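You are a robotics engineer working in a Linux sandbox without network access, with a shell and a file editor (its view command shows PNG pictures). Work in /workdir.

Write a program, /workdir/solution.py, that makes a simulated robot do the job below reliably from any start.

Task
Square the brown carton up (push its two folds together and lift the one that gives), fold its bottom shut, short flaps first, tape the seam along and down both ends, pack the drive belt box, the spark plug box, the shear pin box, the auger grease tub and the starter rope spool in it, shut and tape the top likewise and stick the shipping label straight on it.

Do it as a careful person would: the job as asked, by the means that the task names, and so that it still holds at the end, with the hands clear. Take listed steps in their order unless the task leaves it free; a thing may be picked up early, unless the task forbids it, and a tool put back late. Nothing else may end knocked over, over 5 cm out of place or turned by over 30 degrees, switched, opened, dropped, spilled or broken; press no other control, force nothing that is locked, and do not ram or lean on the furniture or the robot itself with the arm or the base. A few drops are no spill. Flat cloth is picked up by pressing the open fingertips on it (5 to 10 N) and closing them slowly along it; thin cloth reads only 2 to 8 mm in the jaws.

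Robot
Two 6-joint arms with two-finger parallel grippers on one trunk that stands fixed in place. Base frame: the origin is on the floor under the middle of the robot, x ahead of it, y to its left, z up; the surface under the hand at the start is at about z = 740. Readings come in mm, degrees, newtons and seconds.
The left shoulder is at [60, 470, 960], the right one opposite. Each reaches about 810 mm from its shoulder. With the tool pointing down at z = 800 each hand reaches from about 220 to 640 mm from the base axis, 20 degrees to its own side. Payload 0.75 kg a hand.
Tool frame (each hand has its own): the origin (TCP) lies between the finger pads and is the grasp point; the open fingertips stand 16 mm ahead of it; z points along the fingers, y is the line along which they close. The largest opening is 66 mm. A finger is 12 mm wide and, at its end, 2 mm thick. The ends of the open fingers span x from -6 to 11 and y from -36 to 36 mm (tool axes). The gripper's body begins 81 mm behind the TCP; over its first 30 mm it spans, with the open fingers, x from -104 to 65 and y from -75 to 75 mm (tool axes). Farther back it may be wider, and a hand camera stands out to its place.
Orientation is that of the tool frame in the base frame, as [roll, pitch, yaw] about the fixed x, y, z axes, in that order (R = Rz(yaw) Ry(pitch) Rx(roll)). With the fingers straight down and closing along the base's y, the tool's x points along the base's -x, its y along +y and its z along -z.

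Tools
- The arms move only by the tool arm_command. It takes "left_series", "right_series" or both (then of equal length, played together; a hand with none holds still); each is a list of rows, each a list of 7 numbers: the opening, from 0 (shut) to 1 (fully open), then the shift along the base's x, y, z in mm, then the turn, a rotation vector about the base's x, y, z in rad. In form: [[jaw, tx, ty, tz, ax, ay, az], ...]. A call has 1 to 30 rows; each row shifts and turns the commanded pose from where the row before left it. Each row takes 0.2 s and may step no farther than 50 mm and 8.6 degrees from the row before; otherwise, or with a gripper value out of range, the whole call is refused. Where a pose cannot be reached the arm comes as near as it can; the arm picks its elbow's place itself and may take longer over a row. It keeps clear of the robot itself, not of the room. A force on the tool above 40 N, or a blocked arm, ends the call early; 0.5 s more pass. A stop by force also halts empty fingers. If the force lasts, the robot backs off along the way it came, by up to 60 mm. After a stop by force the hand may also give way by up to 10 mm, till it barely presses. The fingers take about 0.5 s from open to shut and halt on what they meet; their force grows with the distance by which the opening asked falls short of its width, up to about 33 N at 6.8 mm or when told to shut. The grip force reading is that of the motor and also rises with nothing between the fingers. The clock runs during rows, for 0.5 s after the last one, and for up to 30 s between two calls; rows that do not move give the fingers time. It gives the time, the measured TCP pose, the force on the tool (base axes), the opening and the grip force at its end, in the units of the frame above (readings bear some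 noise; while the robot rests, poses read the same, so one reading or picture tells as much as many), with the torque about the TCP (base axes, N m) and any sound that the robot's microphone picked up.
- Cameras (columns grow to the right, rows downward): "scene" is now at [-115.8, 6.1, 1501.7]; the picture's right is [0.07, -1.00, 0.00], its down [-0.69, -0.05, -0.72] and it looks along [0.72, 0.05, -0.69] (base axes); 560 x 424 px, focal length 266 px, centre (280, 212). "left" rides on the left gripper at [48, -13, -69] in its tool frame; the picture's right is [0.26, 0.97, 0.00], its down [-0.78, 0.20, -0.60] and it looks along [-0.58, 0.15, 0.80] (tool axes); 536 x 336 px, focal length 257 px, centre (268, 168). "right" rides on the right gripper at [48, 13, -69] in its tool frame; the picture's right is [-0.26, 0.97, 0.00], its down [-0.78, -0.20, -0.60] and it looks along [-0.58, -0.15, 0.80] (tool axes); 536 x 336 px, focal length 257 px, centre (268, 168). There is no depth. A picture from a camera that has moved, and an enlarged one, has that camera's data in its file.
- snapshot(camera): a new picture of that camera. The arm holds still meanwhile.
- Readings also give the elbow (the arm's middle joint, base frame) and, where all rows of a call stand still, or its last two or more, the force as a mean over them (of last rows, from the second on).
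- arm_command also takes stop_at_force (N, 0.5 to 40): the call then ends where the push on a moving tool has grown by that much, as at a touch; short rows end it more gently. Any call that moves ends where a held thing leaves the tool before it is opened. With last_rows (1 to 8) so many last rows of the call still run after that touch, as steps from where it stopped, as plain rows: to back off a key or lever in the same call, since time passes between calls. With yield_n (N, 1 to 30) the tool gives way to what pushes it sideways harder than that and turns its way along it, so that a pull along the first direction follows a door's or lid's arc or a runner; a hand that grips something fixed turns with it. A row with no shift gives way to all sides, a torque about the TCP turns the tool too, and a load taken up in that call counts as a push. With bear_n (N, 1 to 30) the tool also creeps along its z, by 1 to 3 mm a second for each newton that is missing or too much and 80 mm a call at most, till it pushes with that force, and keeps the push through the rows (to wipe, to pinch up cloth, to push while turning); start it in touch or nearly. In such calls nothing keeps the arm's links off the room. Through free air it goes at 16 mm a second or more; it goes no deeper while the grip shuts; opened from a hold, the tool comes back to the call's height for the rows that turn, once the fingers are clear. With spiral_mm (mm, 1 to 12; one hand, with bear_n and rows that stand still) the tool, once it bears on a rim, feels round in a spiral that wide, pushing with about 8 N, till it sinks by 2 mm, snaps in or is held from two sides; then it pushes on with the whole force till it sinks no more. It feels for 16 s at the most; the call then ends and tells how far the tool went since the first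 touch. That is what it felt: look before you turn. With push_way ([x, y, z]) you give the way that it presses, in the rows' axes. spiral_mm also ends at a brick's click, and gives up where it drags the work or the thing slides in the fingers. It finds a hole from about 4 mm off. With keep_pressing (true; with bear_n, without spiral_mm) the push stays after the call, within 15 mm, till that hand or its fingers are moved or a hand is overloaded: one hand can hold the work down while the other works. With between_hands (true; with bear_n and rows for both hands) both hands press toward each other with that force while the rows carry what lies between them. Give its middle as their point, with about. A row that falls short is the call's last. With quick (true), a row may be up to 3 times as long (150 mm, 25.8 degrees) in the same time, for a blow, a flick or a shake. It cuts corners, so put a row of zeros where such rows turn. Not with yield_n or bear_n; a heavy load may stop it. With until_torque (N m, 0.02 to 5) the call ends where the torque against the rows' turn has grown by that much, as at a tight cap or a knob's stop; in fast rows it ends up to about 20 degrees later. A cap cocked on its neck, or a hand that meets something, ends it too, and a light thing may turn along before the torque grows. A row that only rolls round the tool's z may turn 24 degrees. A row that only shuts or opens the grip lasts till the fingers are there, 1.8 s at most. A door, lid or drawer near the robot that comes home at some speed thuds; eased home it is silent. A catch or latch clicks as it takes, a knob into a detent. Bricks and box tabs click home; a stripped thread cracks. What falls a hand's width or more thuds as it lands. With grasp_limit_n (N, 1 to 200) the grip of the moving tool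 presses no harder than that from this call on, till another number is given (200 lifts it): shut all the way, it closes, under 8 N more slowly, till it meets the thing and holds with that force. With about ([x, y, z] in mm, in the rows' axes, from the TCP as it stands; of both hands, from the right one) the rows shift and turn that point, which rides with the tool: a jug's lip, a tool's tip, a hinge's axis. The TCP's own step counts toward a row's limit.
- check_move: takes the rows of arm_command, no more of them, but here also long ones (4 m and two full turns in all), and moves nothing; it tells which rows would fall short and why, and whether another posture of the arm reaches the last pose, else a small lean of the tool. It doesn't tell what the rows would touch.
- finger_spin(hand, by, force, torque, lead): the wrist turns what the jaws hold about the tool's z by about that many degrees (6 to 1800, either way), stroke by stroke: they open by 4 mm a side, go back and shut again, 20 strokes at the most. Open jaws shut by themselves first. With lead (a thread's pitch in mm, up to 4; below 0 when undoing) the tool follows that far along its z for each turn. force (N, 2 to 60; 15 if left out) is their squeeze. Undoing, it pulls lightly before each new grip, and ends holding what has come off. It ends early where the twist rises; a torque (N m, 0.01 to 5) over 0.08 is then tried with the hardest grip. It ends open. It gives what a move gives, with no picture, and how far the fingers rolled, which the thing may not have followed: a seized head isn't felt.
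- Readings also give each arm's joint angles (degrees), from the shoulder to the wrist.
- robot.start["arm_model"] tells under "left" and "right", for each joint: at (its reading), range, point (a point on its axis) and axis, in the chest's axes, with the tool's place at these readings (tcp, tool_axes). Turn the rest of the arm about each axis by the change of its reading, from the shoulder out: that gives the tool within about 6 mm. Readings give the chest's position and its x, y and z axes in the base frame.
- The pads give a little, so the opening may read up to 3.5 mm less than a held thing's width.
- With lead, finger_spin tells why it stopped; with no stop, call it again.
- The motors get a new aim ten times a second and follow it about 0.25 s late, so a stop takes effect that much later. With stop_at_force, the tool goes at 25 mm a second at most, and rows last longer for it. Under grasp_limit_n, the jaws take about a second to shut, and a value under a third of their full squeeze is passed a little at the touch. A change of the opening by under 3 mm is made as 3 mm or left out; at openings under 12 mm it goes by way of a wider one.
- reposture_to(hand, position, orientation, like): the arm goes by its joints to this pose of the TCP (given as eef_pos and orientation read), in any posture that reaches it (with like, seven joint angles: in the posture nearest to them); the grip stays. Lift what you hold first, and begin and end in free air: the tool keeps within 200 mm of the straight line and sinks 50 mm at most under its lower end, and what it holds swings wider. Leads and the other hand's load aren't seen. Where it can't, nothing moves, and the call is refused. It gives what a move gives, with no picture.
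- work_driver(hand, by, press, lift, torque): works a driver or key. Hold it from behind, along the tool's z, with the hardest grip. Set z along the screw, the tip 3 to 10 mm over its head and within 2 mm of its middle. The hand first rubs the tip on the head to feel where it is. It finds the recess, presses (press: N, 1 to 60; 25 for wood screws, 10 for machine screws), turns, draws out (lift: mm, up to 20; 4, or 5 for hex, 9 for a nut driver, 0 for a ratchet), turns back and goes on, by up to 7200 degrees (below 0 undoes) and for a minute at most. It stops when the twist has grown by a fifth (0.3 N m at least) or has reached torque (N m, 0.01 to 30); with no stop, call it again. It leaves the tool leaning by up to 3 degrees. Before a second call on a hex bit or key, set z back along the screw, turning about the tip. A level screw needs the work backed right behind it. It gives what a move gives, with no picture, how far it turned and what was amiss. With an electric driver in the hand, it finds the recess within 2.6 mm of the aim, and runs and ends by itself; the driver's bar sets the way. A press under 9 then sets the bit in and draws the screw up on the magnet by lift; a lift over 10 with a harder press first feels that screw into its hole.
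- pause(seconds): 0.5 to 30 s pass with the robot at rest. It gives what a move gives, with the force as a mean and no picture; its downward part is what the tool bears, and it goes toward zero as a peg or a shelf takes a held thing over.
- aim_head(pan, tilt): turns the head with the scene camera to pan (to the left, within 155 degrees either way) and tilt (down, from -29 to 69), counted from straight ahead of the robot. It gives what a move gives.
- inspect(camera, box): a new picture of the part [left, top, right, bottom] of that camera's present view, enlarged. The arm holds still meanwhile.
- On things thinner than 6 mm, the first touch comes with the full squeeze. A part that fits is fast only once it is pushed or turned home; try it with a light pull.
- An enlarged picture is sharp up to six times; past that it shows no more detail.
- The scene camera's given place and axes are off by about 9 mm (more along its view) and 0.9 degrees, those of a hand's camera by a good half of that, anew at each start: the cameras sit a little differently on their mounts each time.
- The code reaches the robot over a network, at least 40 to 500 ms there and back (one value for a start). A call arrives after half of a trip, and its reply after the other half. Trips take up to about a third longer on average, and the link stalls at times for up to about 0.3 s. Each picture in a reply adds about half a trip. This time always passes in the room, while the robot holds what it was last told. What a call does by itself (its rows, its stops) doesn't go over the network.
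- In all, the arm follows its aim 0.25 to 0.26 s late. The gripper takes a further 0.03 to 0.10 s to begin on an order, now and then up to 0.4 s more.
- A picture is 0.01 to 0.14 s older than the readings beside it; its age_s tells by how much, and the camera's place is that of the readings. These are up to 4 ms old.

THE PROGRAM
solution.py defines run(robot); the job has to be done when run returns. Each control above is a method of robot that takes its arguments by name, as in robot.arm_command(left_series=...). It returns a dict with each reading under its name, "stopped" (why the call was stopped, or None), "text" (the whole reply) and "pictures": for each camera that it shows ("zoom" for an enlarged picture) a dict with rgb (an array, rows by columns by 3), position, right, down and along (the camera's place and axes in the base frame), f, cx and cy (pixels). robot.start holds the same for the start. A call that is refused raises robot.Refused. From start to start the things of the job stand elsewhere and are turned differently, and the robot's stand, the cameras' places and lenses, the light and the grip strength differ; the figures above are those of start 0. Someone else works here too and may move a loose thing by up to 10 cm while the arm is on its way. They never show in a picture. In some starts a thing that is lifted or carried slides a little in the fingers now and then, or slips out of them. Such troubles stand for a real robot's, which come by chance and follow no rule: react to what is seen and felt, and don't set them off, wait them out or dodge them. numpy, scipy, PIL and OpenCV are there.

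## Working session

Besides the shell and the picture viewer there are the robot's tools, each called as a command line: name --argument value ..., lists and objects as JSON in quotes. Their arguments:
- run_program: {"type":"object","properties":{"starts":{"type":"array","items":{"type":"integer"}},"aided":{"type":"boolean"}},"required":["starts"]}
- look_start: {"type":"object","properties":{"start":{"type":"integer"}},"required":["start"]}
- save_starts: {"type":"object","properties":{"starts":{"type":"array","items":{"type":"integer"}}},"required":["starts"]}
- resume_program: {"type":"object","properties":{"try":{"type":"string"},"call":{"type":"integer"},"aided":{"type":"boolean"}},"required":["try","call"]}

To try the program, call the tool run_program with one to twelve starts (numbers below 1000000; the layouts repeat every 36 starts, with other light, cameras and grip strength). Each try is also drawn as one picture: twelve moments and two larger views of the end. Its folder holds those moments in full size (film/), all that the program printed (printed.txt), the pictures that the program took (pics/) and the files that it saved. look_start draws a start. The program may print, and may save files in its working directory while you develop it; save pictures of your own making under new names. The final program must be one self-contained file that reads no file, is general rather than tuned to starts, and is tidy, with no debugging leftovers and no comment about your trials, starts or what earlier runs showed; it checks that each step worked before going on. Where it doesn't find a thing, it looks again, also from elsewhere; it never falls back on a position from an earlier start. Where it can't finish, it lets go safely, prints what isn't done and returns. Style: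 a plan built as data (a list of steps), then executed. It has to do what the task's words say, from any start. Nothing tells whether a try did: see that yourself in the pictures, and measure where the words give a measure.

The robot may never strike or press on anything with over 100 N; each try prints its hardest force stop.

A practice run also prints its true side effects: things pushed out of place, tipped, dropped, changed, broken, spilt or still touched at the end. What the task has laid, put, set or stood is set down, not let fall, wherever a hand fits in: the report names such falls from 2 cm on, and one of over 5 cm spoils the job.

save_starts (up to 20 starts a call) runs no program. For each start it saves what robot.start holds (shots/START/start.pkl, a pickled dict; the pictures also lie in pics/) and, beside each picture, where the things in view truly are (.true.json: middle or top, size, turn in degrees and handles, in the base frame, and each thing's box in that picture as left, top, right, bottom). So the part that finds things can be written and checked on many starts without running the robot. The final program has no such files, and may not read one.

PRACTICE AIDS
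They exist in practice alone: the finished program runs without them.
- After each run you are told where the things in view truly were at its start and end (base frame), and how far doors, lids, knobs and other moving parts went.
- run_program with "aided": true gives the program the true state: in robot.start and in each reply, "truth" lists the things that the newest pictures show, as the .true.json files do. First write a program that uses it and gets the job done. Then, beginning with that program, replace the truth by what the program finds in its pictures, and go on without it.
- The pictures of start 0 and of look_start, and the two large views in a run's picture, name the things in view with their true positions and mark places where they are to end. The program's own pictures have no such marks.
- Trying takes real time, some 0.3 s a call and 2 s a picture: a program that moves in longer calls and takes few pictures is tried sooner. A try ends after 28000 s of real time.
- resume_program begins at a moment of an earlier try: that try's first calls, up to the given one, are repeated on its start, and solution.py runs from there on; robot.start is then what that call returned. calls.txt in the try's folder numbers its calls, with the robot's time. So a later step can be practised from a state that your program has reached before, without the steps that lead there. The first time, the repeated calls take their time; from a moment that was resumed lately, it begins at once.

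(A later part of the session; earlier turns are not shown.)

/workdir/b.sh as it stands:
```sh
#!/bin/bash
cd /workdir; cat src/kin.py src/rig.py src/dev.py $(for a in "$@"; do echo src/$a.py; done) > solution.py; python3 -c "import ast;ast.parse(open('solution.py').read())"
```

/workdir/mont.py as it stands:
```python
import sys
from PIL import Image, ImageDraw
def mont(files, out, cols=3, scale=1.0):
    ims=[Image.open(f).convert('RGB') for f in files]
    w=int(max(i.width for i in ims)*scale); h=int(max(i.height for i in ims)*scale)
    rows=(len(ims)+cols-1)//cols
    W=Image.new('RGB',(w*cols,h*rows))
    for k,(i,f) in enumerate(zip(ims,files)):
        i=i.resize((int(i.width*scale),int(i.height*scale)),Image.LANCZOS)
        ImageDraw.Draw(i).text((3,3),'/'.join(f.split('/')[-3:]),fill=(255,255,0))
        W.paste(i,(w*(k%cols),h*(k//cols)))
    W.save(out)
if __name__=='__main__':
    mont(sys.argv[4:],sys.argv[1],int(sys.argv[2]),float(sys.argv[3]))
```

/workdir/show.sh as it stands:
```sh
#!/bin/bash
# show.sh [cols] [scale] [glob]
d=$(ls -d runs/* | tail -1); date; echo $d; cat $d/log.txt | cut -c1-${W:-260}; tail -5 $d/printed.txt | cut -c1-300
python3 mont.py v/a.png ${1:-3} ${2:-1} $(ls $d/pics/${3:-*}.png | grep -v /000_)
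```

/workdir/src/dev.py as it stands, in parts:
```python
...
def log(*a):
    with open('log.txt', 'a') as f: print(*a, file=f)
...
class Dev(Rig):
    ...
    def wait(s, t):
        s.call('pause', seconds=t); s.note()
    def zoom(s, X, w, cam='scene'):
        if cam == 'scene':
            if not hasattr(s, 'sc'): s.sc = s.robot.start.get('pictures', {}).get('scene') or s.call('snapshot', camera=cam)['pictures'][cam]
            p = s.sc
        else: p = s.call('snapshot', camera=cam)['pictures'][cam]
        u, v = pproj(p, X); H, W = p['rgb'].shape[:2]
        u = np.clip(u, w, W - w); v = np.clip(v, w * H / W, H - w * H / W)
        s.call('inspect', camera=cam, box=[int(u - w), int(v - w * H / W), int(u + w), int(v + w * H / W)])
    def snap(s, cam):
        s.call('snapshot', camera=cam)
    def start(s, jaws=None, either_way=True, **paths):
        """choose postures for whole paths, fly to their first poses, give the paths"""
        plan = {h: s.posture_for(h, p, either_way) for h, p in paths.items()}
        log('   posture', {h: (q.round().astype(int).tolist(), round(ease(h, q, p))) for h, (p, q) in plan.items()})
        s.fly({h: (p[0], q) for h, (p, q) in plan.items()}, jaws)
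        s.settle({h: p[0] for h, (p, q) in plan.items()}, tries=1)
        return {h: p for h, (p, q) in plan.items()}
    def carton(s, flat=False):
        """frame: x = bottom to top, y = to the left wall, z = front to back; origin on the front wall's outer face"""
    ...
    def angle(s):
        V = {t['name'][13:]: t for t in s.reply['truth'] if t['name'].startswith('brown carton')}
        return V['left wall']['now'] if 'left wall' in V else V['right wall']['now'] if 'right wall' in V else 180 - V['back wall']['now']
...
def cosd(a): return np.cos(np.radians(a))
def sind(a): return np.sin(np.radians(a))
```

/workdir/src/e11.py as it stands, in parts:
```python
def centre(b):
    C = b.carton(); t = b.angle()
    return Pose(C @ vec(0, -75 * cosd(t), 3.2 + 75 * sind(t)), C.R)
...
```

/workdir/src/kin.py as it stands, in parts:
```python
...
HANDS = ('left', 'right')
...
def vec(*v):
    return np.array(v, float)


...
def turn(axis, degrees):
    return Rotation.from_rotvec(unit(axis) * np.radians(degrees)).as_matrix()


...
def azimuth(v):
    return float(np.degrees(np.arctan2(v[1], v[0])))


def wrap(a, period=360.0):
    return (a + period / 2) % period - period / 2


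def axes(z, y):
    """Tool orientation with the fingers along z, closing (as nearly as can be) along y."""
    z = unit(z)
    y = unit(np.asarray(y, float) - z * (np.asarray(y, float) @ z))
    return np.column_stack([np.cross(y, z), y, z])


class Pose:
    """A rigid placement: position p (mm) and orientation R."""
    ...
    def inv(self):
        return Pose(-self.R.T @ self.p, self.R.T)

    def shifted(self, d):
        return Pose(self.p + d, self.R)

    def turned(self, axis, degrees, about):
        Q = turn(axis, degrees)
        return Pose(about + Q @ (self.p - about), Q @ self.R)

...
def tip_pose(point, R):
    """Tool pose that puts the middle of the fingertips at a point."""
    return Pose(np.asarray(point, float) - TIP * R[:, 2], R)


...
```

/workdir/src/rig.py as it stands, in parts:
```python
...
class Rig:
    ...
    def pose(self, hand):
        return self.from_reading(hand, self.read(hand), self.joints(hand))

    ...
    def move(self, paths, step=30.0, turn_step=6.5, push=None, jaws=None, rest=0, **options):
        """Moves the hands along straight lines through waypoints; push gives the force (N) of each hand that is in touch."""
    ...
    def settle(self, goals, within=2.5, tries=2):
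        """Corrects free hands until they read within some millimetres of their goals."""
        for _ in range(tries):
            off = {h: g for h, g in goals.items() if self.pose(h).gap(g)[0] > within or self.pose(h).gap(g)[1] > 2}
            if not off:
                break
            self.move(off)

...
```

resume_program --try "033_start22" --call 25 --aided true

```text
start 22: the program ran to its end; ended at 55 s after 15 calls; force stops 0; side effects: none; picture: runs/034_start22/film.png
truly, at the start (base frame, mm): drive belt box middle [562.0, 139.0, 753.0], turned -174.0 degrees; brown carton inside top [325.0, 70.0, 818.0], turned -90.0 degrees; spark plug box middle [374.0, 417.0, 752.0], turned 113.0 degrees; shear pin box middle [587.0, 270.0, 754.0], turned -155.0 degrees; auger grease tub middle [540.0, 34.0, 758.0], turned -16.0 degrees; starter rope spool middle [289.0, 379.0, 755.0], turned -103.0 degrees; shipping label middle [515.0, -275.0, 815.0], turned -90.0 degrees; brown carton back bottom flap middle [281.0, -80.0, 751.0], turned to 0.0 degrees (shut 90.0, open 0.0); brown carton back wall middle [370.0, -80.0, 751.0], turned to 178.0 degrees (shut 90.0, open 0.0); brown carton front bottom flap middle [281.0, 70.0, 742.0], turned to 0.0 degrees (shut 90.0, open 0.0); brown carton left bottom flap middle [285.0, 105.0, 748.0], turned to 0.0 degrees (shut 90.0, open 0.0); brown carton back top flap middle [459.0, -80.0, 751.0], turned to 0.0 degrees (shut 90.0, open 0.0); brown carton left wall middle [370.0, 105.0, 748.0], turned to 2.0 degrees (shut 90.0, open 0.0); brown carton front top flap middle [459.0, 70.0, 742.0], turned to 0.0 degrees (shut 90.0, open 0.0); brown carton left top flap middle [455.0, 105.0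, 748.0], turned to 0.0 degrees (shut 90.0, open 0.0); label feeder middle [541.0, -275.0, 777.0], turned -90.0 degrees
truly, at the end (base frame, mm): brown carton middle [376.0, 3.0, 742.0], turned -90.0 degrees; drive belt box middle [562.0, 139.0, 753.0], turned -174.0 degrees; spark plug box middle [374.0, 417.0, 752.0], turned 113.0 degrees; shear pin box middle [587.0, 270.0, 754.0], turned -155.0 degrees; auger grease tub middle [540.0, 34.0, 758.0], turned -16.0 degrees; starter rope spool middle [289.0, 379.0, 755.0], turned -103.0 degrees; shipping label middle [515.0, -275.0, 815.0], turned -90.0 degrees; brown carton back wall middle [376.0, -77.0, 872.0], turned to 122.4 degrees (shut 90.0, open 0.0); brown carton right wall middle [376.0, -149.0, 806.0], turned to 57.6 degrees (shut 90.0, open 0.0); brown carton left wall middle [377.0, 74.0, 808.0], turned to 57.6 degrees (shut 90.0, open 0.0); brown carton back top flap middle [465.0, -77.0, 872.0], turned to 0.0 degrees (shut 90.0, open 0.0); brown carton left top flap middle [462.0, 74.0, 808.0], turned to 0.0 degrees (shut 90.0, open 0.0); brown carton right top flap middle [461.0, -149.0, 806.0], turned to -0.0 degrees (shut 90.0, open 0.0); brown carton back bottom flap middle [287.0, -77.0, 872.0], turned to 0.0 degrees (shut 90.0, open 0.0); brown carton right bottom flap middle [291.0, -149.0, 806.0], turned to -0.0 degrees (shut 90.0, open 0.0); brown carton left bottom flap middle [292.0, 75.0, 808.0], turned to 0.0 degrees (shut 90.0, open 0.0)
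truly, parts that move: brown carton back bottom flap turns from 90 (shut) to 0 (open) degrees: 0 at the start, 0 to 0 on the way, 0 at the end; brown carton back wall turns from 90 (shut) to 0 (open) degrees: 178 at the start, 45 to 178 on the way, 122.4 at the end; brown carton front bottom flap turns from 90 (shut) to 0 (open) degrees: 0 at the start, 0 to 0.1 on the way, 0.1 at the end; brown carton left bottom flap turns from 90 (shut) to 0 (open) degrees: 0 at the start, 0 to 0 on the way, 0 at the end; brown carton back top flap turns from 90 (shut) to 0 (open) degrees: 0 at the start, 0 to 0 on the way, 0 at the end; brown carton left wall turns from 90 (shut) to 0 (open) degrees: 2 at the start, 2 to 135 on the way, 57.6 at the end; brown carton front top flap turns from 90 (shut) to 0 (open) degrees: 0 at the start, 0 to 0.1 on the way, 0.1 at the end; brown carton left top flap turns from 90 (shut) to 0 (open) degrees: 0 at the start, 0 to 0 on the way, 0 at the end
```

```bash
cd /workdir; ./show.sh 3 1
```

```text
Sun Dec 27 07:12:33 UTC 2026
runs/034_start22
#0 t35 start || LW=82
#1 t36 start
#2 t37 start |r 378 -223 1002 e 3 1 11 F 5 3 0 w66 || LW=82 gun 374 -416 769 y10 t0
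   posture {'left': ([31, 17, 114, 78, 46, -26], 34), 'right': ([18, 12, 123, 73, 55, -33], 41)}
#3 t40 above |l 379 120 917 e 1 3 0 F -3 3 2 w0 |r 374 -207 916 e -4 -2 -1 F 1 1 2 w0
#4 t41 above |l 378 117 917 e 0 0 0 F -4 3 1 w0 |r 378 -206 917 e 0 0 0 F -4 -2 1 w0
#5 t42 down |l 377 98 838 e -1 1 1 F -4 2 2 w0 |r 376 -185 838 e -2 0 1 F -3 -2 2 w0 || LW=82
#6 t44 squeeze |l 375 74 842 e -3 -8 4 F -3 5 3 w0 |r 376 -164 839 e -2 6 2 F -3 -4 2 w0 || LW=65
{'left': array([ 0. , -8.3, -0. ]), 'right': array([-0. ,  6.3,  0. ])}
#7 t46 lift |l 373 67 917 e -5 -9 -1 F 4 -4 -2 w0 |r 376 -159 919 e -2 8 1 F 4 2 -2 w0 || LW=72
#8 t48 r45 |l 374 68 918 e -4 -8 0 F 4 -2 -4 w0 |r 376 -161 918 e -2 6 0 F 3 0 -3 w0
#11 t50 r90 |l 374 69 917 e -4 -8 -1 F 2 -2 -4 w0 |r 375 -161 916 e -3 6 -2 F 0 0 -3 w0 || LW=72 RW=72 car 376 3 742 y-90 t0
#12 t52 lower |l 376 64 887 e -2 -12 15 F -2 2 12 w0 |r 384 -160 889 e 6 6 16 F -4 -10 17 w0 || LW=70 RW=70 car 376 3 742 y-90 t0
#13 t54 out |l 379 106 871 e 1 -2 -2 F 3 -3 -4 w0 |r 379 -196 876 e 1 1 3 F 4 1 -2 w0 || LW=58 RW=58 car 376 3 742 y-90 t0
#14 t55 out |l 380 134 972 e 2 0 -1 F 0 -1 -3 w0 |r 380 -222 969 e 2 0 -4 F -1 0 -2 w0
```

View /workdir/v/a.png

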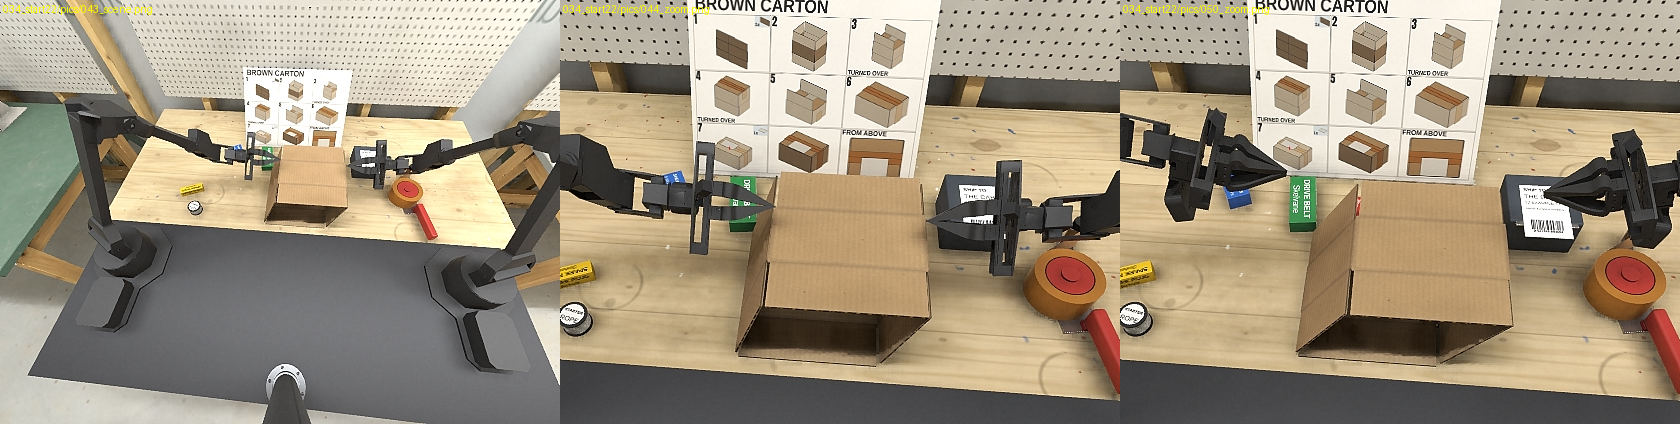

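```bash
cd /workdir; cat > src/e12.py <<'E'
def run(robot):
    b = Dev(robot); b.wait(0.5)
    b.move({'right': b.pose('right').shifted(-80 * Y + 20 * Z)})
    C = centre(b); n, u = C.R[:, 0], C.R[:, 1]
    side = {'left': 1, 'right': -1}
    def hand(h, p, elevation, roll, out=0):
        s = side[h]
        R = turn(u, roll) @ axes(-s * u, Z * s)
        R = turn(n, s * elevation) @ R
        return tip_pose(p + s * u * (113.2 + out), R)
    c0 = C.p + 10 * Z
    keys = [(c0 + 80 * Z, 35, 0, 35), (c0, 35, 0, 15)] + [(c0, 35, 0, d) for d in (8, 4, 0, -3, -6)]
    P = b.start(jaws={'left': 0, 'right': 0}, **{h: [hand(h, *k) for k in keys] for h in HANDS})
    b.move({h: P[h][1] for h in HANDS}); b.settle({h: P[h][1] for h in HANDS})
    for i in range(2, 7):
        b.move({h: P[h][i] for h in HANDS}, step=5, rest=1)
        b.zoom(c0, 75)
        log([(k[13:], v['centre']) for k, v in b.T.items() if 'wall' in k])
    b.snap('left'); b.snap('right')
E
./b.sh e11 e12
```

```text
(no output)
```

resume_program --try "033_start22" --call 25 --aided true

```text
start 22: the program ran to its end; ended at 50 s after 19 calls; force stops 0; side effects: spares right is still touched; spares left is still touched; picture: runs/035_start22/film.png
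truly, at the start (base frame, mm): drive belt box middle [562.0, 139.0, 753.0], turned -174.0 degrees; brown carton inside top [325.0, 70.0, 818.0], turned -90.0 degrees; spark plug box middle [374.0, 417.0, 752.0], turned 113.0 degrees; shear pin box middle [587.0, 270.0, 754.0], turned -155.0 degrees; auger grease tub middle [540.0, 34.0, 758.0], turned -16.0 degrees; starter rope spool middle [289.0, 379.0, 755.0], turned -103.0 degrees; shipping label middle [515.0, -275.0, 815.0], turned -90.0 degrees; brown carton back bottom flap middle [281.0, -80.0, 751.0], turned to 0.0 degrees (shut 90.0, open 0.0); brown carton back wall middle [370.0, -80.0, 751.0], turned to 178.0 degrees (shut 90.0, open 0.0); brown carton front bottom flap middle [281.0, 70.0, 742.0], turned to 0.0 degrees (shut 90.0, open 0.0); brown carton left bottom flap middle [285.0, 105.0, 748.0], turned to 0.0 degrees (shut 90.0, open 0.0); brown carton back top flap middle [459.0, -80.0, 751.0], turned to 0.0 degrees (shut 90.0, open 0.0); brown carton left wall middle [370.0, 105.0, 748.0], turned to 2.0 degrees (shut 90.0, open 0.0); brown carton front top flap middle [459.0, 70.0, 742.0], turned to 0.0 degrees (shut 90.0, open 0.0); brown carton left top flap middle [455.0, 105.0, 748.0], turned to 0.0 degrees (shut 90.0, open 0.0); label feeder middle [541.0, -275.0, 777.0], turned -90.0 degrees
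truly, at the end (base frame, mm): brown carton middle [378.0, -28.0, 742.0], turned -90.0 degrees; drive belt box middle [562.0, 139.0, 753.0], turned -174.0 degrees; spark plug box middle [374.0, 417.0, 752.0], turned 113.0 degrees; shear pin box middle [587.0, 270.0, 754.0], turned -155.0 degrees; starter rope spool middle [289.0, 379.0, 755.0], turned -103.0 degrees; shipping label middle [515.0, -275.0, 815.0], turned -90.0 degrees; brown carton right wall middle [379.0, -150.0, 818.0], turned to 81.5 degrees (shut 90.0, open 0.0); brown carton left wall middle [377.0, 73.0, 818.0], turned to 81.5 degrees (shut 90.0, open 0.0); brown carton left top flap middle [462.0, 74.0, 818.0], turned to 0.0 degrees (shut 90.0, open 0.0); brown carton right top flap middle [464.0, -150.0, 818.0], turned to -0.0 degrees (shut 90.0, open 0.0); brown carton right bottom flap middle [294.0, -151.0, 818.0], turned to -0.0 degrees (shut 90.0, open 0.0); brown carton left bottom flap middle [292.0, 73.0, 818.0], turned to 0.0 degrees (shut 90.0, open 0.0); brown carton back wall middle [378.0, -49.0, 894.0], turned to 98.5 degrees (shut 90.0, open 0.0); brown carton back top flap middle [467.0, -49.0, 894.0], turned to 0.0 degrees (shut 90.0, open 0.0); brown carton back bottom flap middle [289.0, -50.0, 894.0], turned to 0.0 degrees (shut 90.0, open 0.0); brown carton front top flap middle [467.0, -27.0, 742.0], turned to 0.1 degrees (shut 90.0, open 0.0)
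truly, parts that move: brown carton back bottom flap turns from 90 (shut) to 0 (open) degrees: 0 at the start, 0 to 0 on the way, 0 at the end; brown carton back wall turns from 90 (shut) to 0 (open) degrees: 178 at the start, 97.5 to 178 on the way, 98.5 at the end; brown carton front bottom flap turns from 90 (shut) to 0 (open) degrees: 0 at the start, 0 to 0 on the way, 0 at the end; brown carton left bottom flap turns from 90 (shut) to 0 (open) degrees: 0 at the start, 0 to 0 on the way, 0 at the end; brown carton back top flap turns from 90 (shut) to 0 (open) degrees: 0 at the start, 0 to 0 on the way, 0 at the end; brown carton left wall turns from 90 (shut) to 0 (open) degrees: 2 at the start, 2 to 82.5 on the way, 81.5 at the end; brown carton front top flap turns from 90 (shut) to 0 (open) degrees: 0 at the start, 0 to 0.1 on the way, 0.1 at the end; brown carton left top flap turns from 90 (shut) to 0 (open) degrees: 0 at the start, 0 to 0 on the way, 0 at the end
```

```bash
cd /workdir; ./show.sh 4 0.8
```

```text
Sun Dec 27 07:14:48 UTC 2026
runs/035_start22
#0 t35 start || LW=82 RW=82 car 377 -34 742 y-90 t0
#1 t36 start
#2 t37 start |r 378 -223 1002 e 3 1 11 F 5 3 0 w66
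   posture {'left': ([31, 17, 114, 78, 46, -26], 34), 'right': ([18, 12, 123, 73, 55, -34], 40)}
#3 t40 start |l 378 120 917 e 1 3 0 F -2 2 2 w0 |r 374 -208 916 e -3 -2 -1 F 1 1 2 w0
#4 t41 start |l 376 117 917 e -1 0 0 F -4 3 1 w0 |r 375 -205 916 e -2 1 -1 F -4 -2 0 w0
#5 t42 start |l 376 99 838 e -1 2 1 F -4 2 2 w0 |r 377 -186 838 e 0 -1 1 F -3 -2 2 w0
#6 t43 start |l 378 97 836 e 1 0 -2 F -4 3 2 w0
#7 t44 start |l 377 89 837 e 0 -1 0 F -4 3 3 w0 |r 377 -179 837 e 0 0 0 F -1 -1 1 w0
[('back wall', [377.0, -54.0, 894.0]), ('right wall', [378.0, -156.0, 818.0]), ('left wall', [377.0, 68.0, 818.0])]
#10 t46 start |l 376 86 837 e 0 0 0 F -4 3 1 w0 |r 377 -175 837 e 0 0 0 F -3 -2 0 w0
[('back wall', [377.0, -54.0, 894.0]), ('right wall', [378.0, -156.0, 818.0]), ('left wall', [377.0, 68.0, 818.0])]
#12 t47 start |l 377 83 836 e 0 1 -1 F -3 3 1 w0 |r 377 -171 837 e 0 0 0 F -3 -2 2 w0 || LW=82 RW=82 car 377 -29 742 y-90 t0
[('back wall', [377.0, -49.0, 894.0]), ('right wall', [377.0, -151.0, 818.0]), ('left wall', [377.0, 73.0, 818.0])]
#14 t48 start |l 380 80 836 e 3 1 -1 F -1 5 2 w0 |r 378 -170 835 e 1 -2 -2 F -4 -6 2 w0 || LW=82 RW=82 car 377 -28 742 y-90 t0
[('back wall', [377.0, -50.0, 894.0]), ('right wall', [377.0, -151.0, 818.0]), ('left wall', [377.0, 73.0, 818.0])]
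#16 t50 start |l 380 80 835 e 3 4 -2 F -3 12 3 w0 |r 380 -169 835 e 3 -4 -2 F -2 -10 -2 w0 || LW=82 RW=82 car 378 -28 742 y-90 t0
[('back wall', [378.0, -49.0, 894.0]), ('right wall', [379.0, -150.0, 818.0]), ('left wall', [377.0, 73.0, 818.0])]
```

View /workdir/v/a.png

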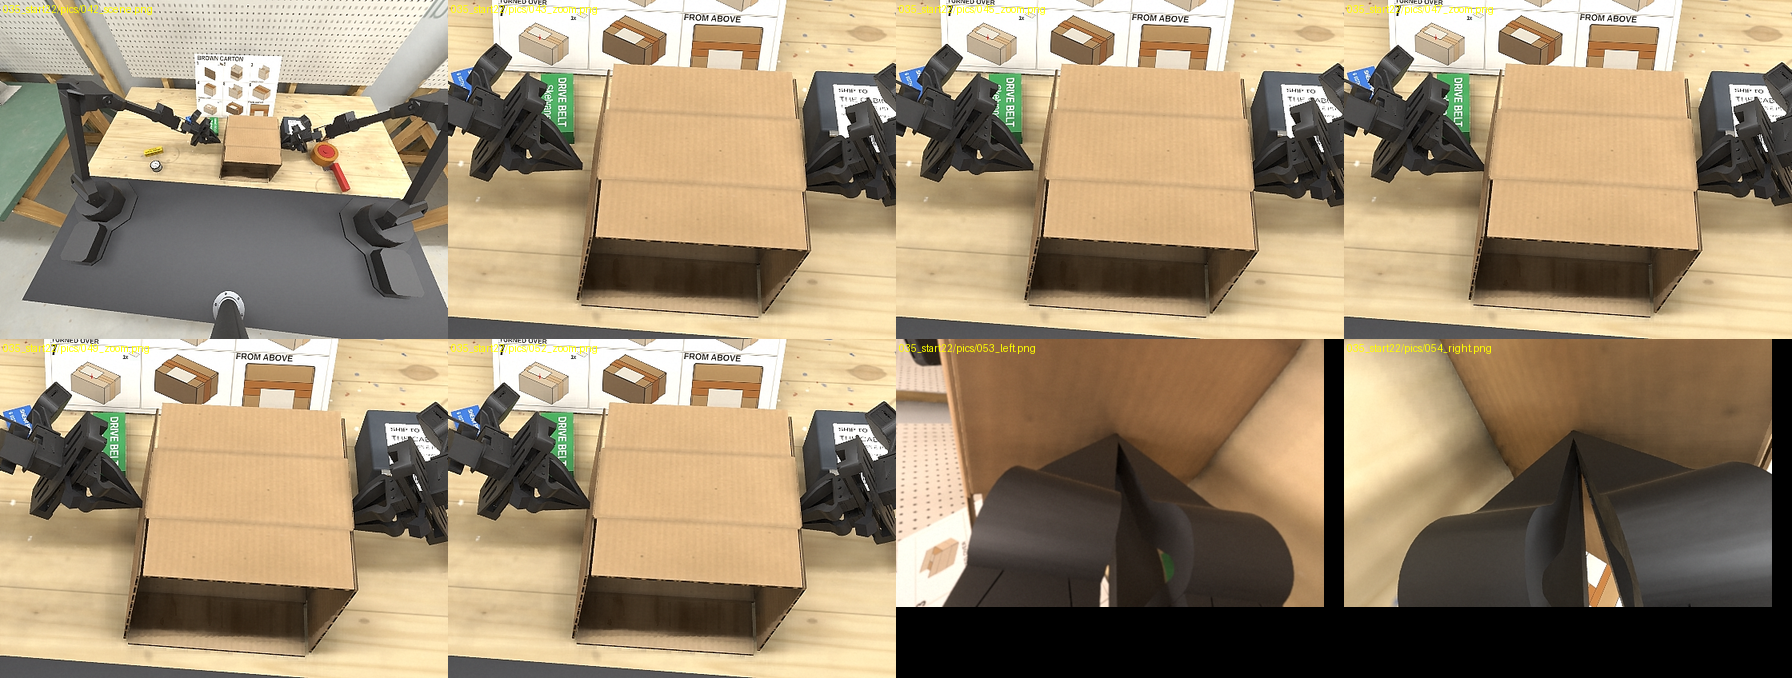

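```bash
cd /workdir; cat > src/e11.py <<'E'
def centre(b):
    C = b.carton(); t = b.angle()
    return Pose(C @ vec(0, -75 * cosd(t), 3.2 + 75 * sind(t)), C.R)
def tumble(b):
    C = centre(b); n, u = C.R[:, 0], C.R[:, 1]
    side = {'left': 1, 'right': -1}
    def hand(h, p, elevation, roll, out=0):
        s = side[h]
        R = turn(u, roll) @ axes(-s * u, Z * s)
        R = turn(n, s * elevation) @ R
        return tip_pose(p + s * u * (114 + out) - s * 6 * turn(u, roll) @ Z, R)
    c0 = C.p + 5 * Z; c1 = vec(C.p[0], C.p[1], 740 + 165); c2 = vec(C.p[0], C.p[1], 740 + 127)
    keys = [(c0 + 80 * Z, 35, 0, 35), (c0, 35, 0, 12), (c0, 35, 0, 0), (c0 + 25 * Z, 35, 0, 0), (c1, 20, 0, 0), (c1, 20, 45, 0), (c1, 20, 90, 0), (c2, 20, 90, 0), (c2, 20, 90, 25), (c2 + 100 * Z, 20, 90, 50)]
    b.tag = 'above'
    P = b.start(jaws={'left': 0, 'right': 0}, **{h: [hand(h, *k) for k in keys] for h in HANDS})
    b.tag = 'down'
    b.move({h: P[h][1] for h in HANDS}); b.settle({h: P[h][1] for h in HANDS})
    b.tag = 'squeeze'
    b.move({h: P[h][2] for h in HANDS}, step=4, rest=1)
    F = {h: -8 * side[h] * u for h in HANDS}
    b.move({}, push=F, rest=3)
    off = {h: (b.pose(h).p - P[h][2].p) @ u * u for h in HANDS}
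    log(off)
    for i, tag in ((3, 'lift'), (4, 'lift'), (5, 'r45'), (6, 'r90'), (7, 'lower')):
        b.tag = tag
        b.move({h: P[h][i].shifted(off[h]) for h in HANDS}, step=12, push=F)
        if i in (3, 5): b.zoom(c1, 120)
    b.tag = 'out'
    b.move({h: P[h][8] for h in HANDS}, step=8)
    b.move({h: P[h][9] for h in HANDS})
    b.zoom(c1, 120)
def run(robot):
    b = Dev(robot); b.wait(0.5)
    b.move({'right': b.pose('right').shifted(-80 * Y + 20 * Z)})
    tumble(b)
E
./b.sh e11
```

```text
(no output)
```

resume_program --try "033_start22" --call 25 --aided true

```text
start 22: the program ran to its end; ended at 58 s after 18 calls; force stops 0; side effects: none; picture: runs/036_start22/film.png
truly, at the start (base frame, mm): drive belt box middle [562.0, 139.0, 753.0], turned -174.0 degrees; brown carton inside top [325.0, 70.0, 818.0], turned -90.0 degrees; spark plug box middle [374.0, 417.0, 752.0], turned 113.0 degrees; shear pin box middle [587.0, 270.0, 754.0], turned -155.0 degrees; auger grease tub middle [540.0, 34.0, 758.0], turned -16.0 degrees; starter rope spool middle [289.0, 379.0, 755.0], turned -103.0 degrees; shipping label middle [515.0, -275.0, 815.0], turned -90.0 degrees; brown carton back bottom flap middle [281.0, -80.0, 751.0], turned to 0.0 degrees (shut 90.0, open 0.0); brown carton back wall middle [370.0, -80.0, 751.0], turned to 178.0 degrees (shut 90.0, open 0.0); brown carton front bottom flap middle [281.0, 70.0, 742.0], turned to 0.0 degrees (shut 90.0, open 0.0); brown carton left bottom flap middle [285.0, 105.0, 748.0], turned to 0.0 degrees (shut 90.0, open 0.0); brown carton back top flap middle [459.0, -80.0, 751.0], turned to 0.0 degrees (shut 90.0, open 0.0); brown carton left wall middle [370.0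, 105.0, 748.0], turned to 2.0 degrees (shut 90.0, open 0.0); brown carton front top flap middle [459.0, 70.0, 742.0], turned to 0.0 degrees (shut 90.0, open 0.0); brown carton left top flap middle [455.0, 105.0, 748.0], turned to 0.0 degrees (shut 90.0, open 0.0); label feeder middle [541.0, -275.0, 777.0], turned -90.0 degrees
truly, at the end (base frame, mm): brown carton middle [377.0, 7.0, 742.0], turned -90.0 degrees; drive belt box middle [562.0, 139.0, 753.0], turned -174.0 degrees; spark plug box middle [374.0, 417.0, 752.0], turned 113.0 degrees; shear pin box middle [587.0, 270.0, 754.0], turned -155.0 degrees; auger grease tub middle [540.0, 34.0, 758.0], turned -16.0 degrees; starter rope spool middle [289.0, 379.0, 755.0], turned -103.0 degrees; shipping label middle [515.0, -275.0, 815.0], turned -90.0 degrees; brown carton left wall middle [377.0, 91.0, 814.0], turned to 68.4 degrees (shut 90.0, open 0.0); brown carton right wall middle [378.0, -132.0, 813.0], turned to 68.4 degrees (shut 90.0, open 0.0); brown carton left top flap middle [462.0, 91.0, 814.0], turned to 0.0 degrees (shut 90.0, open 0.0); brown carton back wall middle [377.0, -48.0, 885.0], turned to 111.6 degrees (shut 90.0, open 0.0); brown carton left bottom flap middle [292.0, 91.0, 814.0], turned to 0.0 degrees (shut 90.0, open 0.0); brown carton right top flap middle [463.0, -132.0, 813.0], turned to -0.0 degrees (shut 90.0, open 0.0); brown carton right bottom flap middle [293.0, -133.0, 813.0], turned to -0.0 degrees (shut 90.0, open 0.0); brown carton back top flap middle [466.0, -48.0, 885.0], turned to 0.0 degrees (shut 90.0, open 0.0); brown carton back bottom flap middle [289.0, -48.0, 885.0], turned to 0.0 degrees (shut 90.0, open 0.0)
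truly, parts that move: brown carton back bottom flap turns from 90 (shut) to 0 (open) degrees: 0 at the start, 0 to 0 on the way, 0 at the end; brown carton back wall turns from 90 (shut) to 0 (open) degrees: 178 at the start, 97.5 to 178 on the way, 111.6 at the end; brown carton front bottom flap turns from 90 (shut) to 0 (open) degrees: 0 at the start, 0 to 0.1 on the way, 0.1 at the end; brown carton left bottom flap turns from 90 (shut) to 0 (open) degrees: 0 at the start, 0 to 0 on the way, 0 at the end; brown carton back top flap turns from 90 (shut) to 0 (open) degrees: 0 at the start, 0 to 0 on the way, 0 at the end; brown carton left wall turns from 90 (shut) to 0 (open) degrees: 2 at the start, 2 to 82.5 on the way, 68.4 at the end; brown carton front top flap turns from 90 (shut) to 0 (open) degrees: 0 at the start, 0 to 0 on the way, 0 at the end; brown carton left top flap turns from 90 (shut) to 0 (open) degrees: 0 at the start, 0 to 0 on the way, 0 at the end
```

```bash
cd /workdir; ./show.sh 3 0.9 '*zoom'
```

```text
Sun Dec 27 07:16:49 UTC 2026
runs/036_start22
#0 t35 start || LW=82 RW=82 car 377 -34 742 y-90 t0
#1 t36 start
#2 t37 start |r 378 -224 1003 e 2 1 12 F 5 3 0 w66
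   posture {'left': ([31, 18, 115, 80, 46, -29], 34), 'right': ([18, 11, 123, 73, 55, -33], 41)}
#3 t40 above |l 378 120 906 e 1 2 0 F -2 3 2 w0 |r 374 -208 917 e -3 -2 -1 F 1 1 2 w0
#4 t41 above |l 377 118 907 e 0 0 1 F -4 2 1 w0 |r 376 -205 918 e -1 1 0 F -4 -2 0 w0
#5 t43 down |l 376 97 826 e -1 2 0 F -3 2 2 w0 |r 376 -184 838 e -1 -1 0 F -3 -2 2 w0
#6 t44 squeeze |l 377 82 825 e 0 0 -1 F -4 3 2 w0 |r 378 -171 838 e 1 0 0 F -3 -2 1 w0 || LW=82 RW=82 car 377 -30 742 y-90 t0
#7 t46 squeeze |l 374 78 827 e -2 -5 2 F -2 3 1 w0 |r 378 -168 841 e 0 4 2 F -1 -4 0 w0 || LW=74 RW=74 car 376 -31 758 y-90 t8
{'left': array([ 0. , -5.2, -0. ]), 'right': array([-0. ,  3.7,  0. ])}
#8 t47 lift |l 375 73 852 e -2 -5 1 F -1 3 -4 w0 |r 376 -164 863 e -1 4 0 F 0 -2 -4 w0 || LW=66 RW=66 car 377 -28 769 y-90 t14
#11 t49 lift |l 376 72 905 e -2 -7 1 F 4 -3 -3 w0 |r 375 -164 917 e -2 5 1 F 2 2 -3 w0 || LW=72 RW=72 car 377 7 742 y-90 t0
#12 t51 r45 |l 371 73 907 e -2 -7 1 F 5 -2 -4 w0 |r 378 -165 915 e -3 5 1 F -3 -2 2 w0
#14 t53 r90 |l 368 73 909 e -4 -7 -1 F 3 -2 -3 w0 |r 381 -164 912 e -2 5 2 F -4 -2 1 w0
#15 t55 lower |l 371 69 888 e 0 -10 16 F -3 3 11 w0 |r 389 -167 885 e 6 3 13 F -2 -8 14 w0 || LW=71 RW=71 car 377 7 742 y-90 t0
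#16 t56 out |l 372 107 872 e 1 -3 0 F 4 -3 -4 w0 |r 383 -197 875 e 0 1 3 F 3 1 -2 w0 || LW=68 RW=68 car 377 7 742 y-90 t0
#17 t58 out |l 372 135 973 e 1 0 1 F 0 1 -2 w0 |r 384 -223 969 e 1 0 -3 F 0 0 -4 w0
```

View /workdir/v/a.png

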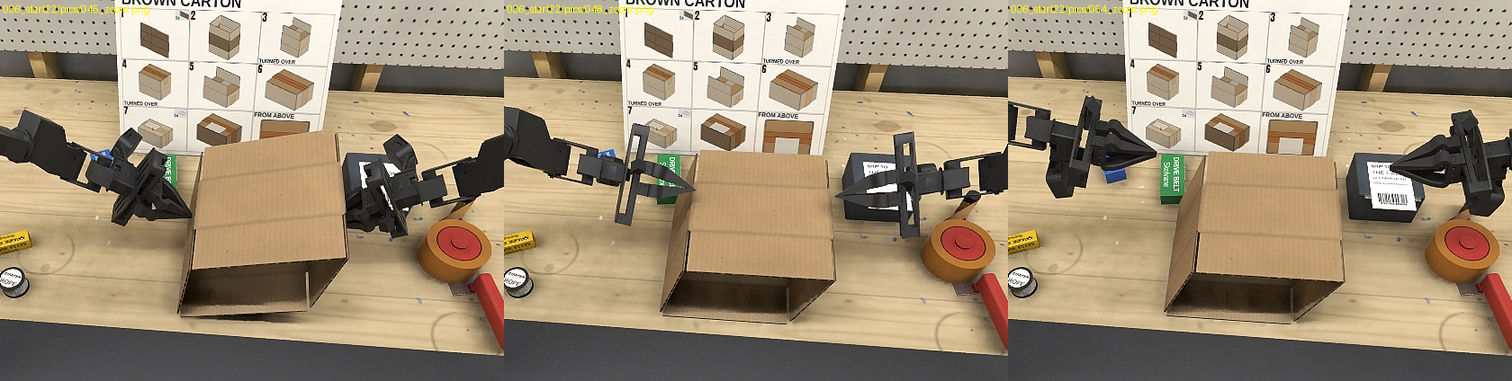

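```bash
cd /workdir; cat > src/e13.py <<'E'
def run(robot):
    b = Dev(robot); b.wait(0.5)
    C = b.carton(True); n, u = C.R[:, 0], C.R[:, 1]
    P = lambda f, s, z: C @ vec(f, s, z)
    def drag(tag, p, R, F, d):
        b.tag = tag
        b.start(jaws={'right': 0}, right=[tip_pose(p + 30 * Z, R)], either_way=False)
        b.move({'right': tip_pose(p, R)}, step=8)
        b.move({'right': b.pose('right')}, push={'right': -F * Z}, rest=2)
        G = b.pose('right')
        for k in (1, 2, 0, -1):
            b.move({'right': G.shifted(k * d)}, push={'right': -F * Z}, step=5)
        b.move({'right': b.pose('right').shifted(30 * Z)})
    V = axes(-Z, u)
    drag('air', vec(280, -250, 800), V, 0.01, 15 * Y)
    drag('table', vec(280, -250, 741), V, 15, 15 * Y)
    drag('table lean', vec(280, -250, 742), axes(-Z + 0.7 * u, u), 15, 15 * X)
    drag('carton', P(0, -80, 11), V, 15, 15 * Y)
    b.tag = 'hold'
    RL = axes(-u * sind(30) - Z * cosd(30), u)
    b.start(jaws={'left': 0}, left=[tip_pose(P(0, 100, 40), RL)], either_way=False)
    C = b.carton(True)
    b.move({'left': tip_pose(P(0, 80, 6), RL)}, step=8)
    b.move({'left': b.pose('left')}, push={'left': -25 * Z}, rest=2)
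    drag('held', P(0, -100, 11), V, 10, 15 * Y)
E
./b.sh e13; python3 mock.py 22
```

```text
table {'r.stand': 22}
table lean {'r.stand': 7}
carton {'r.slack': 9}
held {'r.slack': 13}
time 74 tags 6
```

run_program --starts '[22]' --aided true

```text
start 22: the program ran to its end; ended at 70 s after 48 calls; force stops 2, the hardest at 45 N; side effects: spares left is still touched; picture: runs/037_start22/film.png
truly, at the start (base frame, mm): drive belt box middle [562.0, 139.0, 753.0], turned -174.0 degrees; brown carton inside top [325.0, 70.0, 818.0], turned -90.0 degrees; spark plug box middle [374.0, 417.0, 752.0], turned 113.0 degrees; shear pin box middle [587.0, 270.0, 754.0], turned -155.0 degrees; auger grease tub middle [540.0, 34.0, 758.0], turned -16.0 degrees; starter rope spool middle [289.0, 379.0, 755.0], turned -103.0 degrees; shipping label middle [515.0, -275.0, 815.0], turned -90.0 degrees; brown carton back bottom flap middle [281.0, -80.0, 751.0], turned to 0.0 degrees (shut 90.0, open 0.0); brown carton back wall middle [370.0, -80.0, 751.0], turned to 178.0 degrees (shut 90.0, open 0.0); brown carton front bottom flap middle [281.0, 70.0, 742.0], turned to 0.0 degrees (shut 90.0, open 0.0); brown carton left bottom flap middle [285.0, 105.0, 748.0], turned to 0.0 degrees (shut 90.0, open 0.0); brown carton back top flap middle [459.0, -80.0, 751.0], turned to 0.0 degrees (shut 90.0, open 0.0); brown carton left wall middle [370.0, 105.0, 748.0], turned to 2.0 degrees (shut 90.0, open 0.0); brown carton front top flap middle [459.0, 70.0, 742.0], turned to 0.0 degrees (shut 90.0, open 0.0); brown carton left top flap middle [455.0, 105.0, 748.0], turned to 0.0 degrees (shut 90.0, open 0.0); label feeder middle [541.0,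 -275.0, 777.0], turned -90.0 degrees
truly, at the end (base frame, mm): drive belt box middle [562.0, 139.0, 753.0], turned -174.0 degrees; brown carton inside top [317.0, 56.0, 818.0], turned -89.0 degrees; spark plug box middle [374.0, 417.0, 752.0], turned 113.0 degrees; shear pin box middle [587.0, 270.0, 754.0], turned -155.0 degrees; auger grease tub middle [540.0, 34.0, 758.0], turned -16.0 degrees; starter rope spool middle [289.0, 379.0, 755.0], turned -103.0 degrees; shipping label middle [515.0, -275.0, 815.0], turned -90.0 degrees; brown carton back wall middle [363.0, -93.0, 751.0], turned to 178.0 degrees (shut 90.0, open 0.0); brown carton left wall middle [362.0, 92.0, 748.0], turned to 2.1 degrees (shut 90.0, open 0.0); brown carton left top flap middle [447.0, 92.0, 748.0], turned to 0.0 degrees (shut 90.0, open 0.0); brown carton back bottom flap middle [274.0, -94.0, 751.0], turned to 0.0 degrees (shut 90.0, open 0.0); brown carton back top flap middle [452.0, -93.0, 751.0], turned to 0.0 degrees (shut 90.0, open 0.0); brown carton left bottom flap middle [277.0, 91.0, 748.0], turned to 0.0 degrees (shut 90.0, open 0.0); brown carton front top flap middle [451.0, 57.0, 742.0], turned to 0.1 degrees (shut 90.0, open 0.0); brown carton front bottom flap middle [273.0, 56.0, 742.0], turned to 0.1 degrees (shut 90.0, open 0.0); label feeder middle [541.0, -275.0, 777.0], turned -90.0 degrees
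truly, parts that move: brown carton back bottom flap turns from 90 (shut) to 0 (open) degrees: 0 at the start, 0 to 0 on the way, 0 at the end; brown carton back wall turns from 90 (shut) to 0 (open) degrees: 178 at the start, 178 to 178 on the way, 178 at the end; brown carton front bottom flap turns from 90 (shut) to 0 (open) degrees: 0 at the start, 0 to 0.1 on the way, 0.1 at the end; brown carton left bottom flap turns from 90 (shut) to 0 (open) degrees: 0 at the start, 0 to 0 on the way, 0 at the end; brown carton back top flap turns from 90 (shut) to 0 (open) degrees: 0 at the start, 0 to 0 on the way, 0 at the end; brown carton left wall turns from 90 (shut) to 0 (open) degrees: 2 at the start, 2 to 2.1 on the way, 2.1 at the end; brown carton front top flap turns from 90 (shut) to 0 (open) degrees: 0 at the start, 0 to 0.1 on the way, 0.1 at the end; brown carton left top flap turns from 90 (shut) to 0 (open) degrees: 0 at the start, 0 to 0 on the way, 0 at the end
```

```bash
cd /workdir; cut -c1-150 runs/037*/log.txt
```

```text
#0 t0 start || 
#1 t1 start
   posture {'right': ([45, 6, 127, 0, 47, 45], 39)}
#2 t4 air |r 278 -253 852 e -2 -3 6 F 3 3 0 w0 ||  gun 374 -416 769 y10 t0
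#3 t5 air |r 278 -250 845 e -2 0 -1 F -3 -3 1 w0
#4 t6 air |r 280 -250 815 e 0 0 -1 F 1 2 2 w0
#5 t8 air |r 280 -251 814 e 0 0 0 F 0 1 2 w0
#6 t9 air |r 280 -236 814 e 0 0 0 F -3 -3 0 w0
#7 t10 air |r 280 -221 814 e 0 -1 -1 F -3 -4 0 w0
#8 t12 air |r 281 -250 815 e 1 1 1 F 3 2 -2 w0
#9 t13 air |r 281 -264 816 e 1 1 2 F 4 3 -2 w0
#10 t14 air |r 282 -263 846 e 1 1 0 F 0 0 -4 w0
   posture {'right': ([45, 16, 129, 0, 35, 45], 27)}
#11 t17 table |r 278 -251 786 e -2 -1 -1 F 1 0 2 w0
#12 t18 table |r 280 -250 787 e 0 0 0 F -2 -2 1 w0
#13 t19 table |r 280 -249 758 e 0 1 2 F 1 2 2 w0
#14 t21 table |r 280 -251 756 e -1 -2 -2 F 3 3 18 w0
#15 t22 table |r 280 -251 756 e 1 -15 0 F -4 -21 30 w0
#16 t23 table |r 280 -248 756 e 1 -27 0 F -3 -10 18 w0 STOP stopped in row 2 (right hand): the force on the tool passed its limit at 45 N (the reading
#17 t24 table |r 280 -250 756 e 0 1 0 F 3 8 7 w0
#18 t25 table |r 277 -265 756 e -3 1 0 F 1 8 8 w0
#19 t26 table |r 275 -268 785 e -2 -3 -1 F 3 1 -3 w0
   posture {'right': ([24, 16, 144, 84, 32, -55], 24)}
#20 t29 table lean |r 281 -258 785 e 1 1 -1 F 1 1 1 w0
#21 t30 table lean |r 281 -259 756 e 1 0 1 F -2 -1 3 w0
#22 t32 table lean |r 277 -261 752 e -4 -2 -4 F 3 4 5 w0
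#23 t33 table lean |r 278 -262 751 e -14 -1 0 F -19 -12 34 w0
#24 t34 table lean |r 278 -262 752 e -29 0 0 F -2 -3 10 w0 STOP stopped in row 2 (right hand): the force on the tool passed its limit at 44 N (the rea
#25 t35 table lean |r 277 -262 751 e 0 -1 0 F 2 -5 28 w0
#26 t36 table lean |r 268 -264 752 e 6 -2 1 F 9 -2 6 w0
#27 t37 table lean |r 268 -266 781 e 0 -2 -1 F 4 1 -3 w0
   posture {'right': ([56, 52, 58, 0, 70, 56], 18)}
#28 t40 carton |r 369 -13 786 e -1 -3 -11 F -4 -7 2 w0 || 
#29 t41 carton |r 370 -10 792 e 0 0 -6 F 0 -1 -3 w0
#30 t43 carton |r 370 -10 774 e 0 0 6 F 1 1 2 w0
#31 t44 carton |r 369 -12 768 e -1 -2 -5 F 2 3 17 w0
#32 t45 carton |r 371 -4 768 e 2 -8 0 F -6 -15 21 w0
#33 t46 carton |r 373 10 768 e 4 -9 0 F -5 -15 21 w0
#34 t48 carton |r 365 -9 768 e -4 3 0 F 5 11 10 w0
#35 t50 carton |r 364 -24 768 e -5 3 0 F 4 11 10 w0
#36 t51 carton |r 363 -24 793 e 0 0 -5 F 0 0 -2 w0
   posture {'left': ([32, 25, 117, 53, 32, -13], 24)}
#37 t54 hold |l 365 181 792 e -5 3 -3 F 2 0 2 w0
#38 t55 hold |l 369 179 793 e -1 1 -1 F -3 3 2 w0
#39 t57 hold |l 364 143 761 e 0 0 1 F -3 3 3 w0
#40 t58 hold |l 363 144 757 e -1 1 -4 F 9 -7 20 w0
   posture {'right': ([54, 45, 72, 0, 64, 54], 25)}
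#41 t61 held |r 364 -47 796 e 0 -2 -1 F 5 7 -2 w0
#42 t62 held |r 365 -44 773 e 1 1 6 F -3 -3 3 w0
#43 t64 held |r 362 -46 768 e -2 -1 -5 F 3 3 13 w0
#44 t65 held |r 365 -39 768 e 2 -8 0 F -6 -14 19 w0
#45 t66 held |r 367 -26 768 e 5 -10 0 F -5 -15 19 w0
#46 t68 held |r 359 -44 768 e -3 2 0 F 4 10 7 w0
#47 t69 held |r 358 -57 768 e -5 4 0 F 2 9 6 w0
#48 t70 held |r 357 -58 794 e -1 -1 -5 F 0 0 -2 w0
```

```bash
cd /workdir; cat > src/e11.py <<'E'
def centre(b):
    C = b.carton(); t = b.angle()
    return Pose(C @ vec(0, -75 * cosd(t), 3.2 + 75 * sind(t)), C.R)
WORK = vec(390, -20, 0)
def tumble(b):
    C = centre(b); n, u = C.R[:, 0], C.R[:, 1]
    if 'MOCK' in globals(): C = Pose(vec(377, -44, 818), C.R)
    t = 82
    H = C @ vec(-50.5, -75 * cosd(t), 75 * sind(t) + 1.6)
    d = n * cosd(35) + u * sind(35)
    G = tip_pose(H - 56 * n, axes(d, Z))
    hold = C.inv() @ G
    bent = G.turned(u, 10, H); bent = bent.turned(u, 10, bent.p)
    near = bent.shifted(-18 * Z * 0); far = near.shifted(-45 * near.R[:, 2])
    up = Pose(WORK + (740 + 126.5) * Z, turn(Z, -90) @ turn(Y, 90))
    def mid(tilt, yaw, z, k):
        return Pose(vec(*(C.p + k * (up.p - C.p))[:2], 740 + z), turn(Z, yaw * wrap(-90 - azimuth(n))) @ turn(u, tilt) @ C.R)
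    keys = [mid(20, 0, 125, 0), mid(45, 0.1, 170, 0), mid(70, 0.45, 185, 0.4), mid(90, 1, 170, 1), up]
    b.tag = 'above'
    P = b.start(jaws={'right': 56}, right=[far.shifted(40 * Z), far, near] + [k @ hold for k in keys])['right']
    b.tag = 'in'
    b.move({'right': P[1]}); b.settle({'right': P[1]}); b.snap('right')
    b.move({'right': P[2]}, step=15)
    b.tag = 'pinch'
    b.move({}, jaws={'right': 0}, rest=3)
    for i in range(3, 8):
        b.tag = f'k{i}'
        b.move({'right': P[i]}, step=20)
        if i in (4, 6): b.zoom(up.p, 130)
    b.tag = 'out'
    b.move({}, jaws={'right': 40}, rest=3)
    b.move({'right': P[7].shifted(-50 * P[7].R[:, 2])})
    b.zoom(up.p, 130)
def run(robot):
    b = Dev(robot); b.wait(0.5)
    tumble(b)
E
./b.sh e11; python3 mock.py 22; cat /tmp/mock/log.txt | grep posture
```

```text
in {'r.stand': 20}
pinch {'r.stand': 20}
time 23 tags 9
   posture {'right': ([88, 5, 138, -113, 54, 66], 21)}
```

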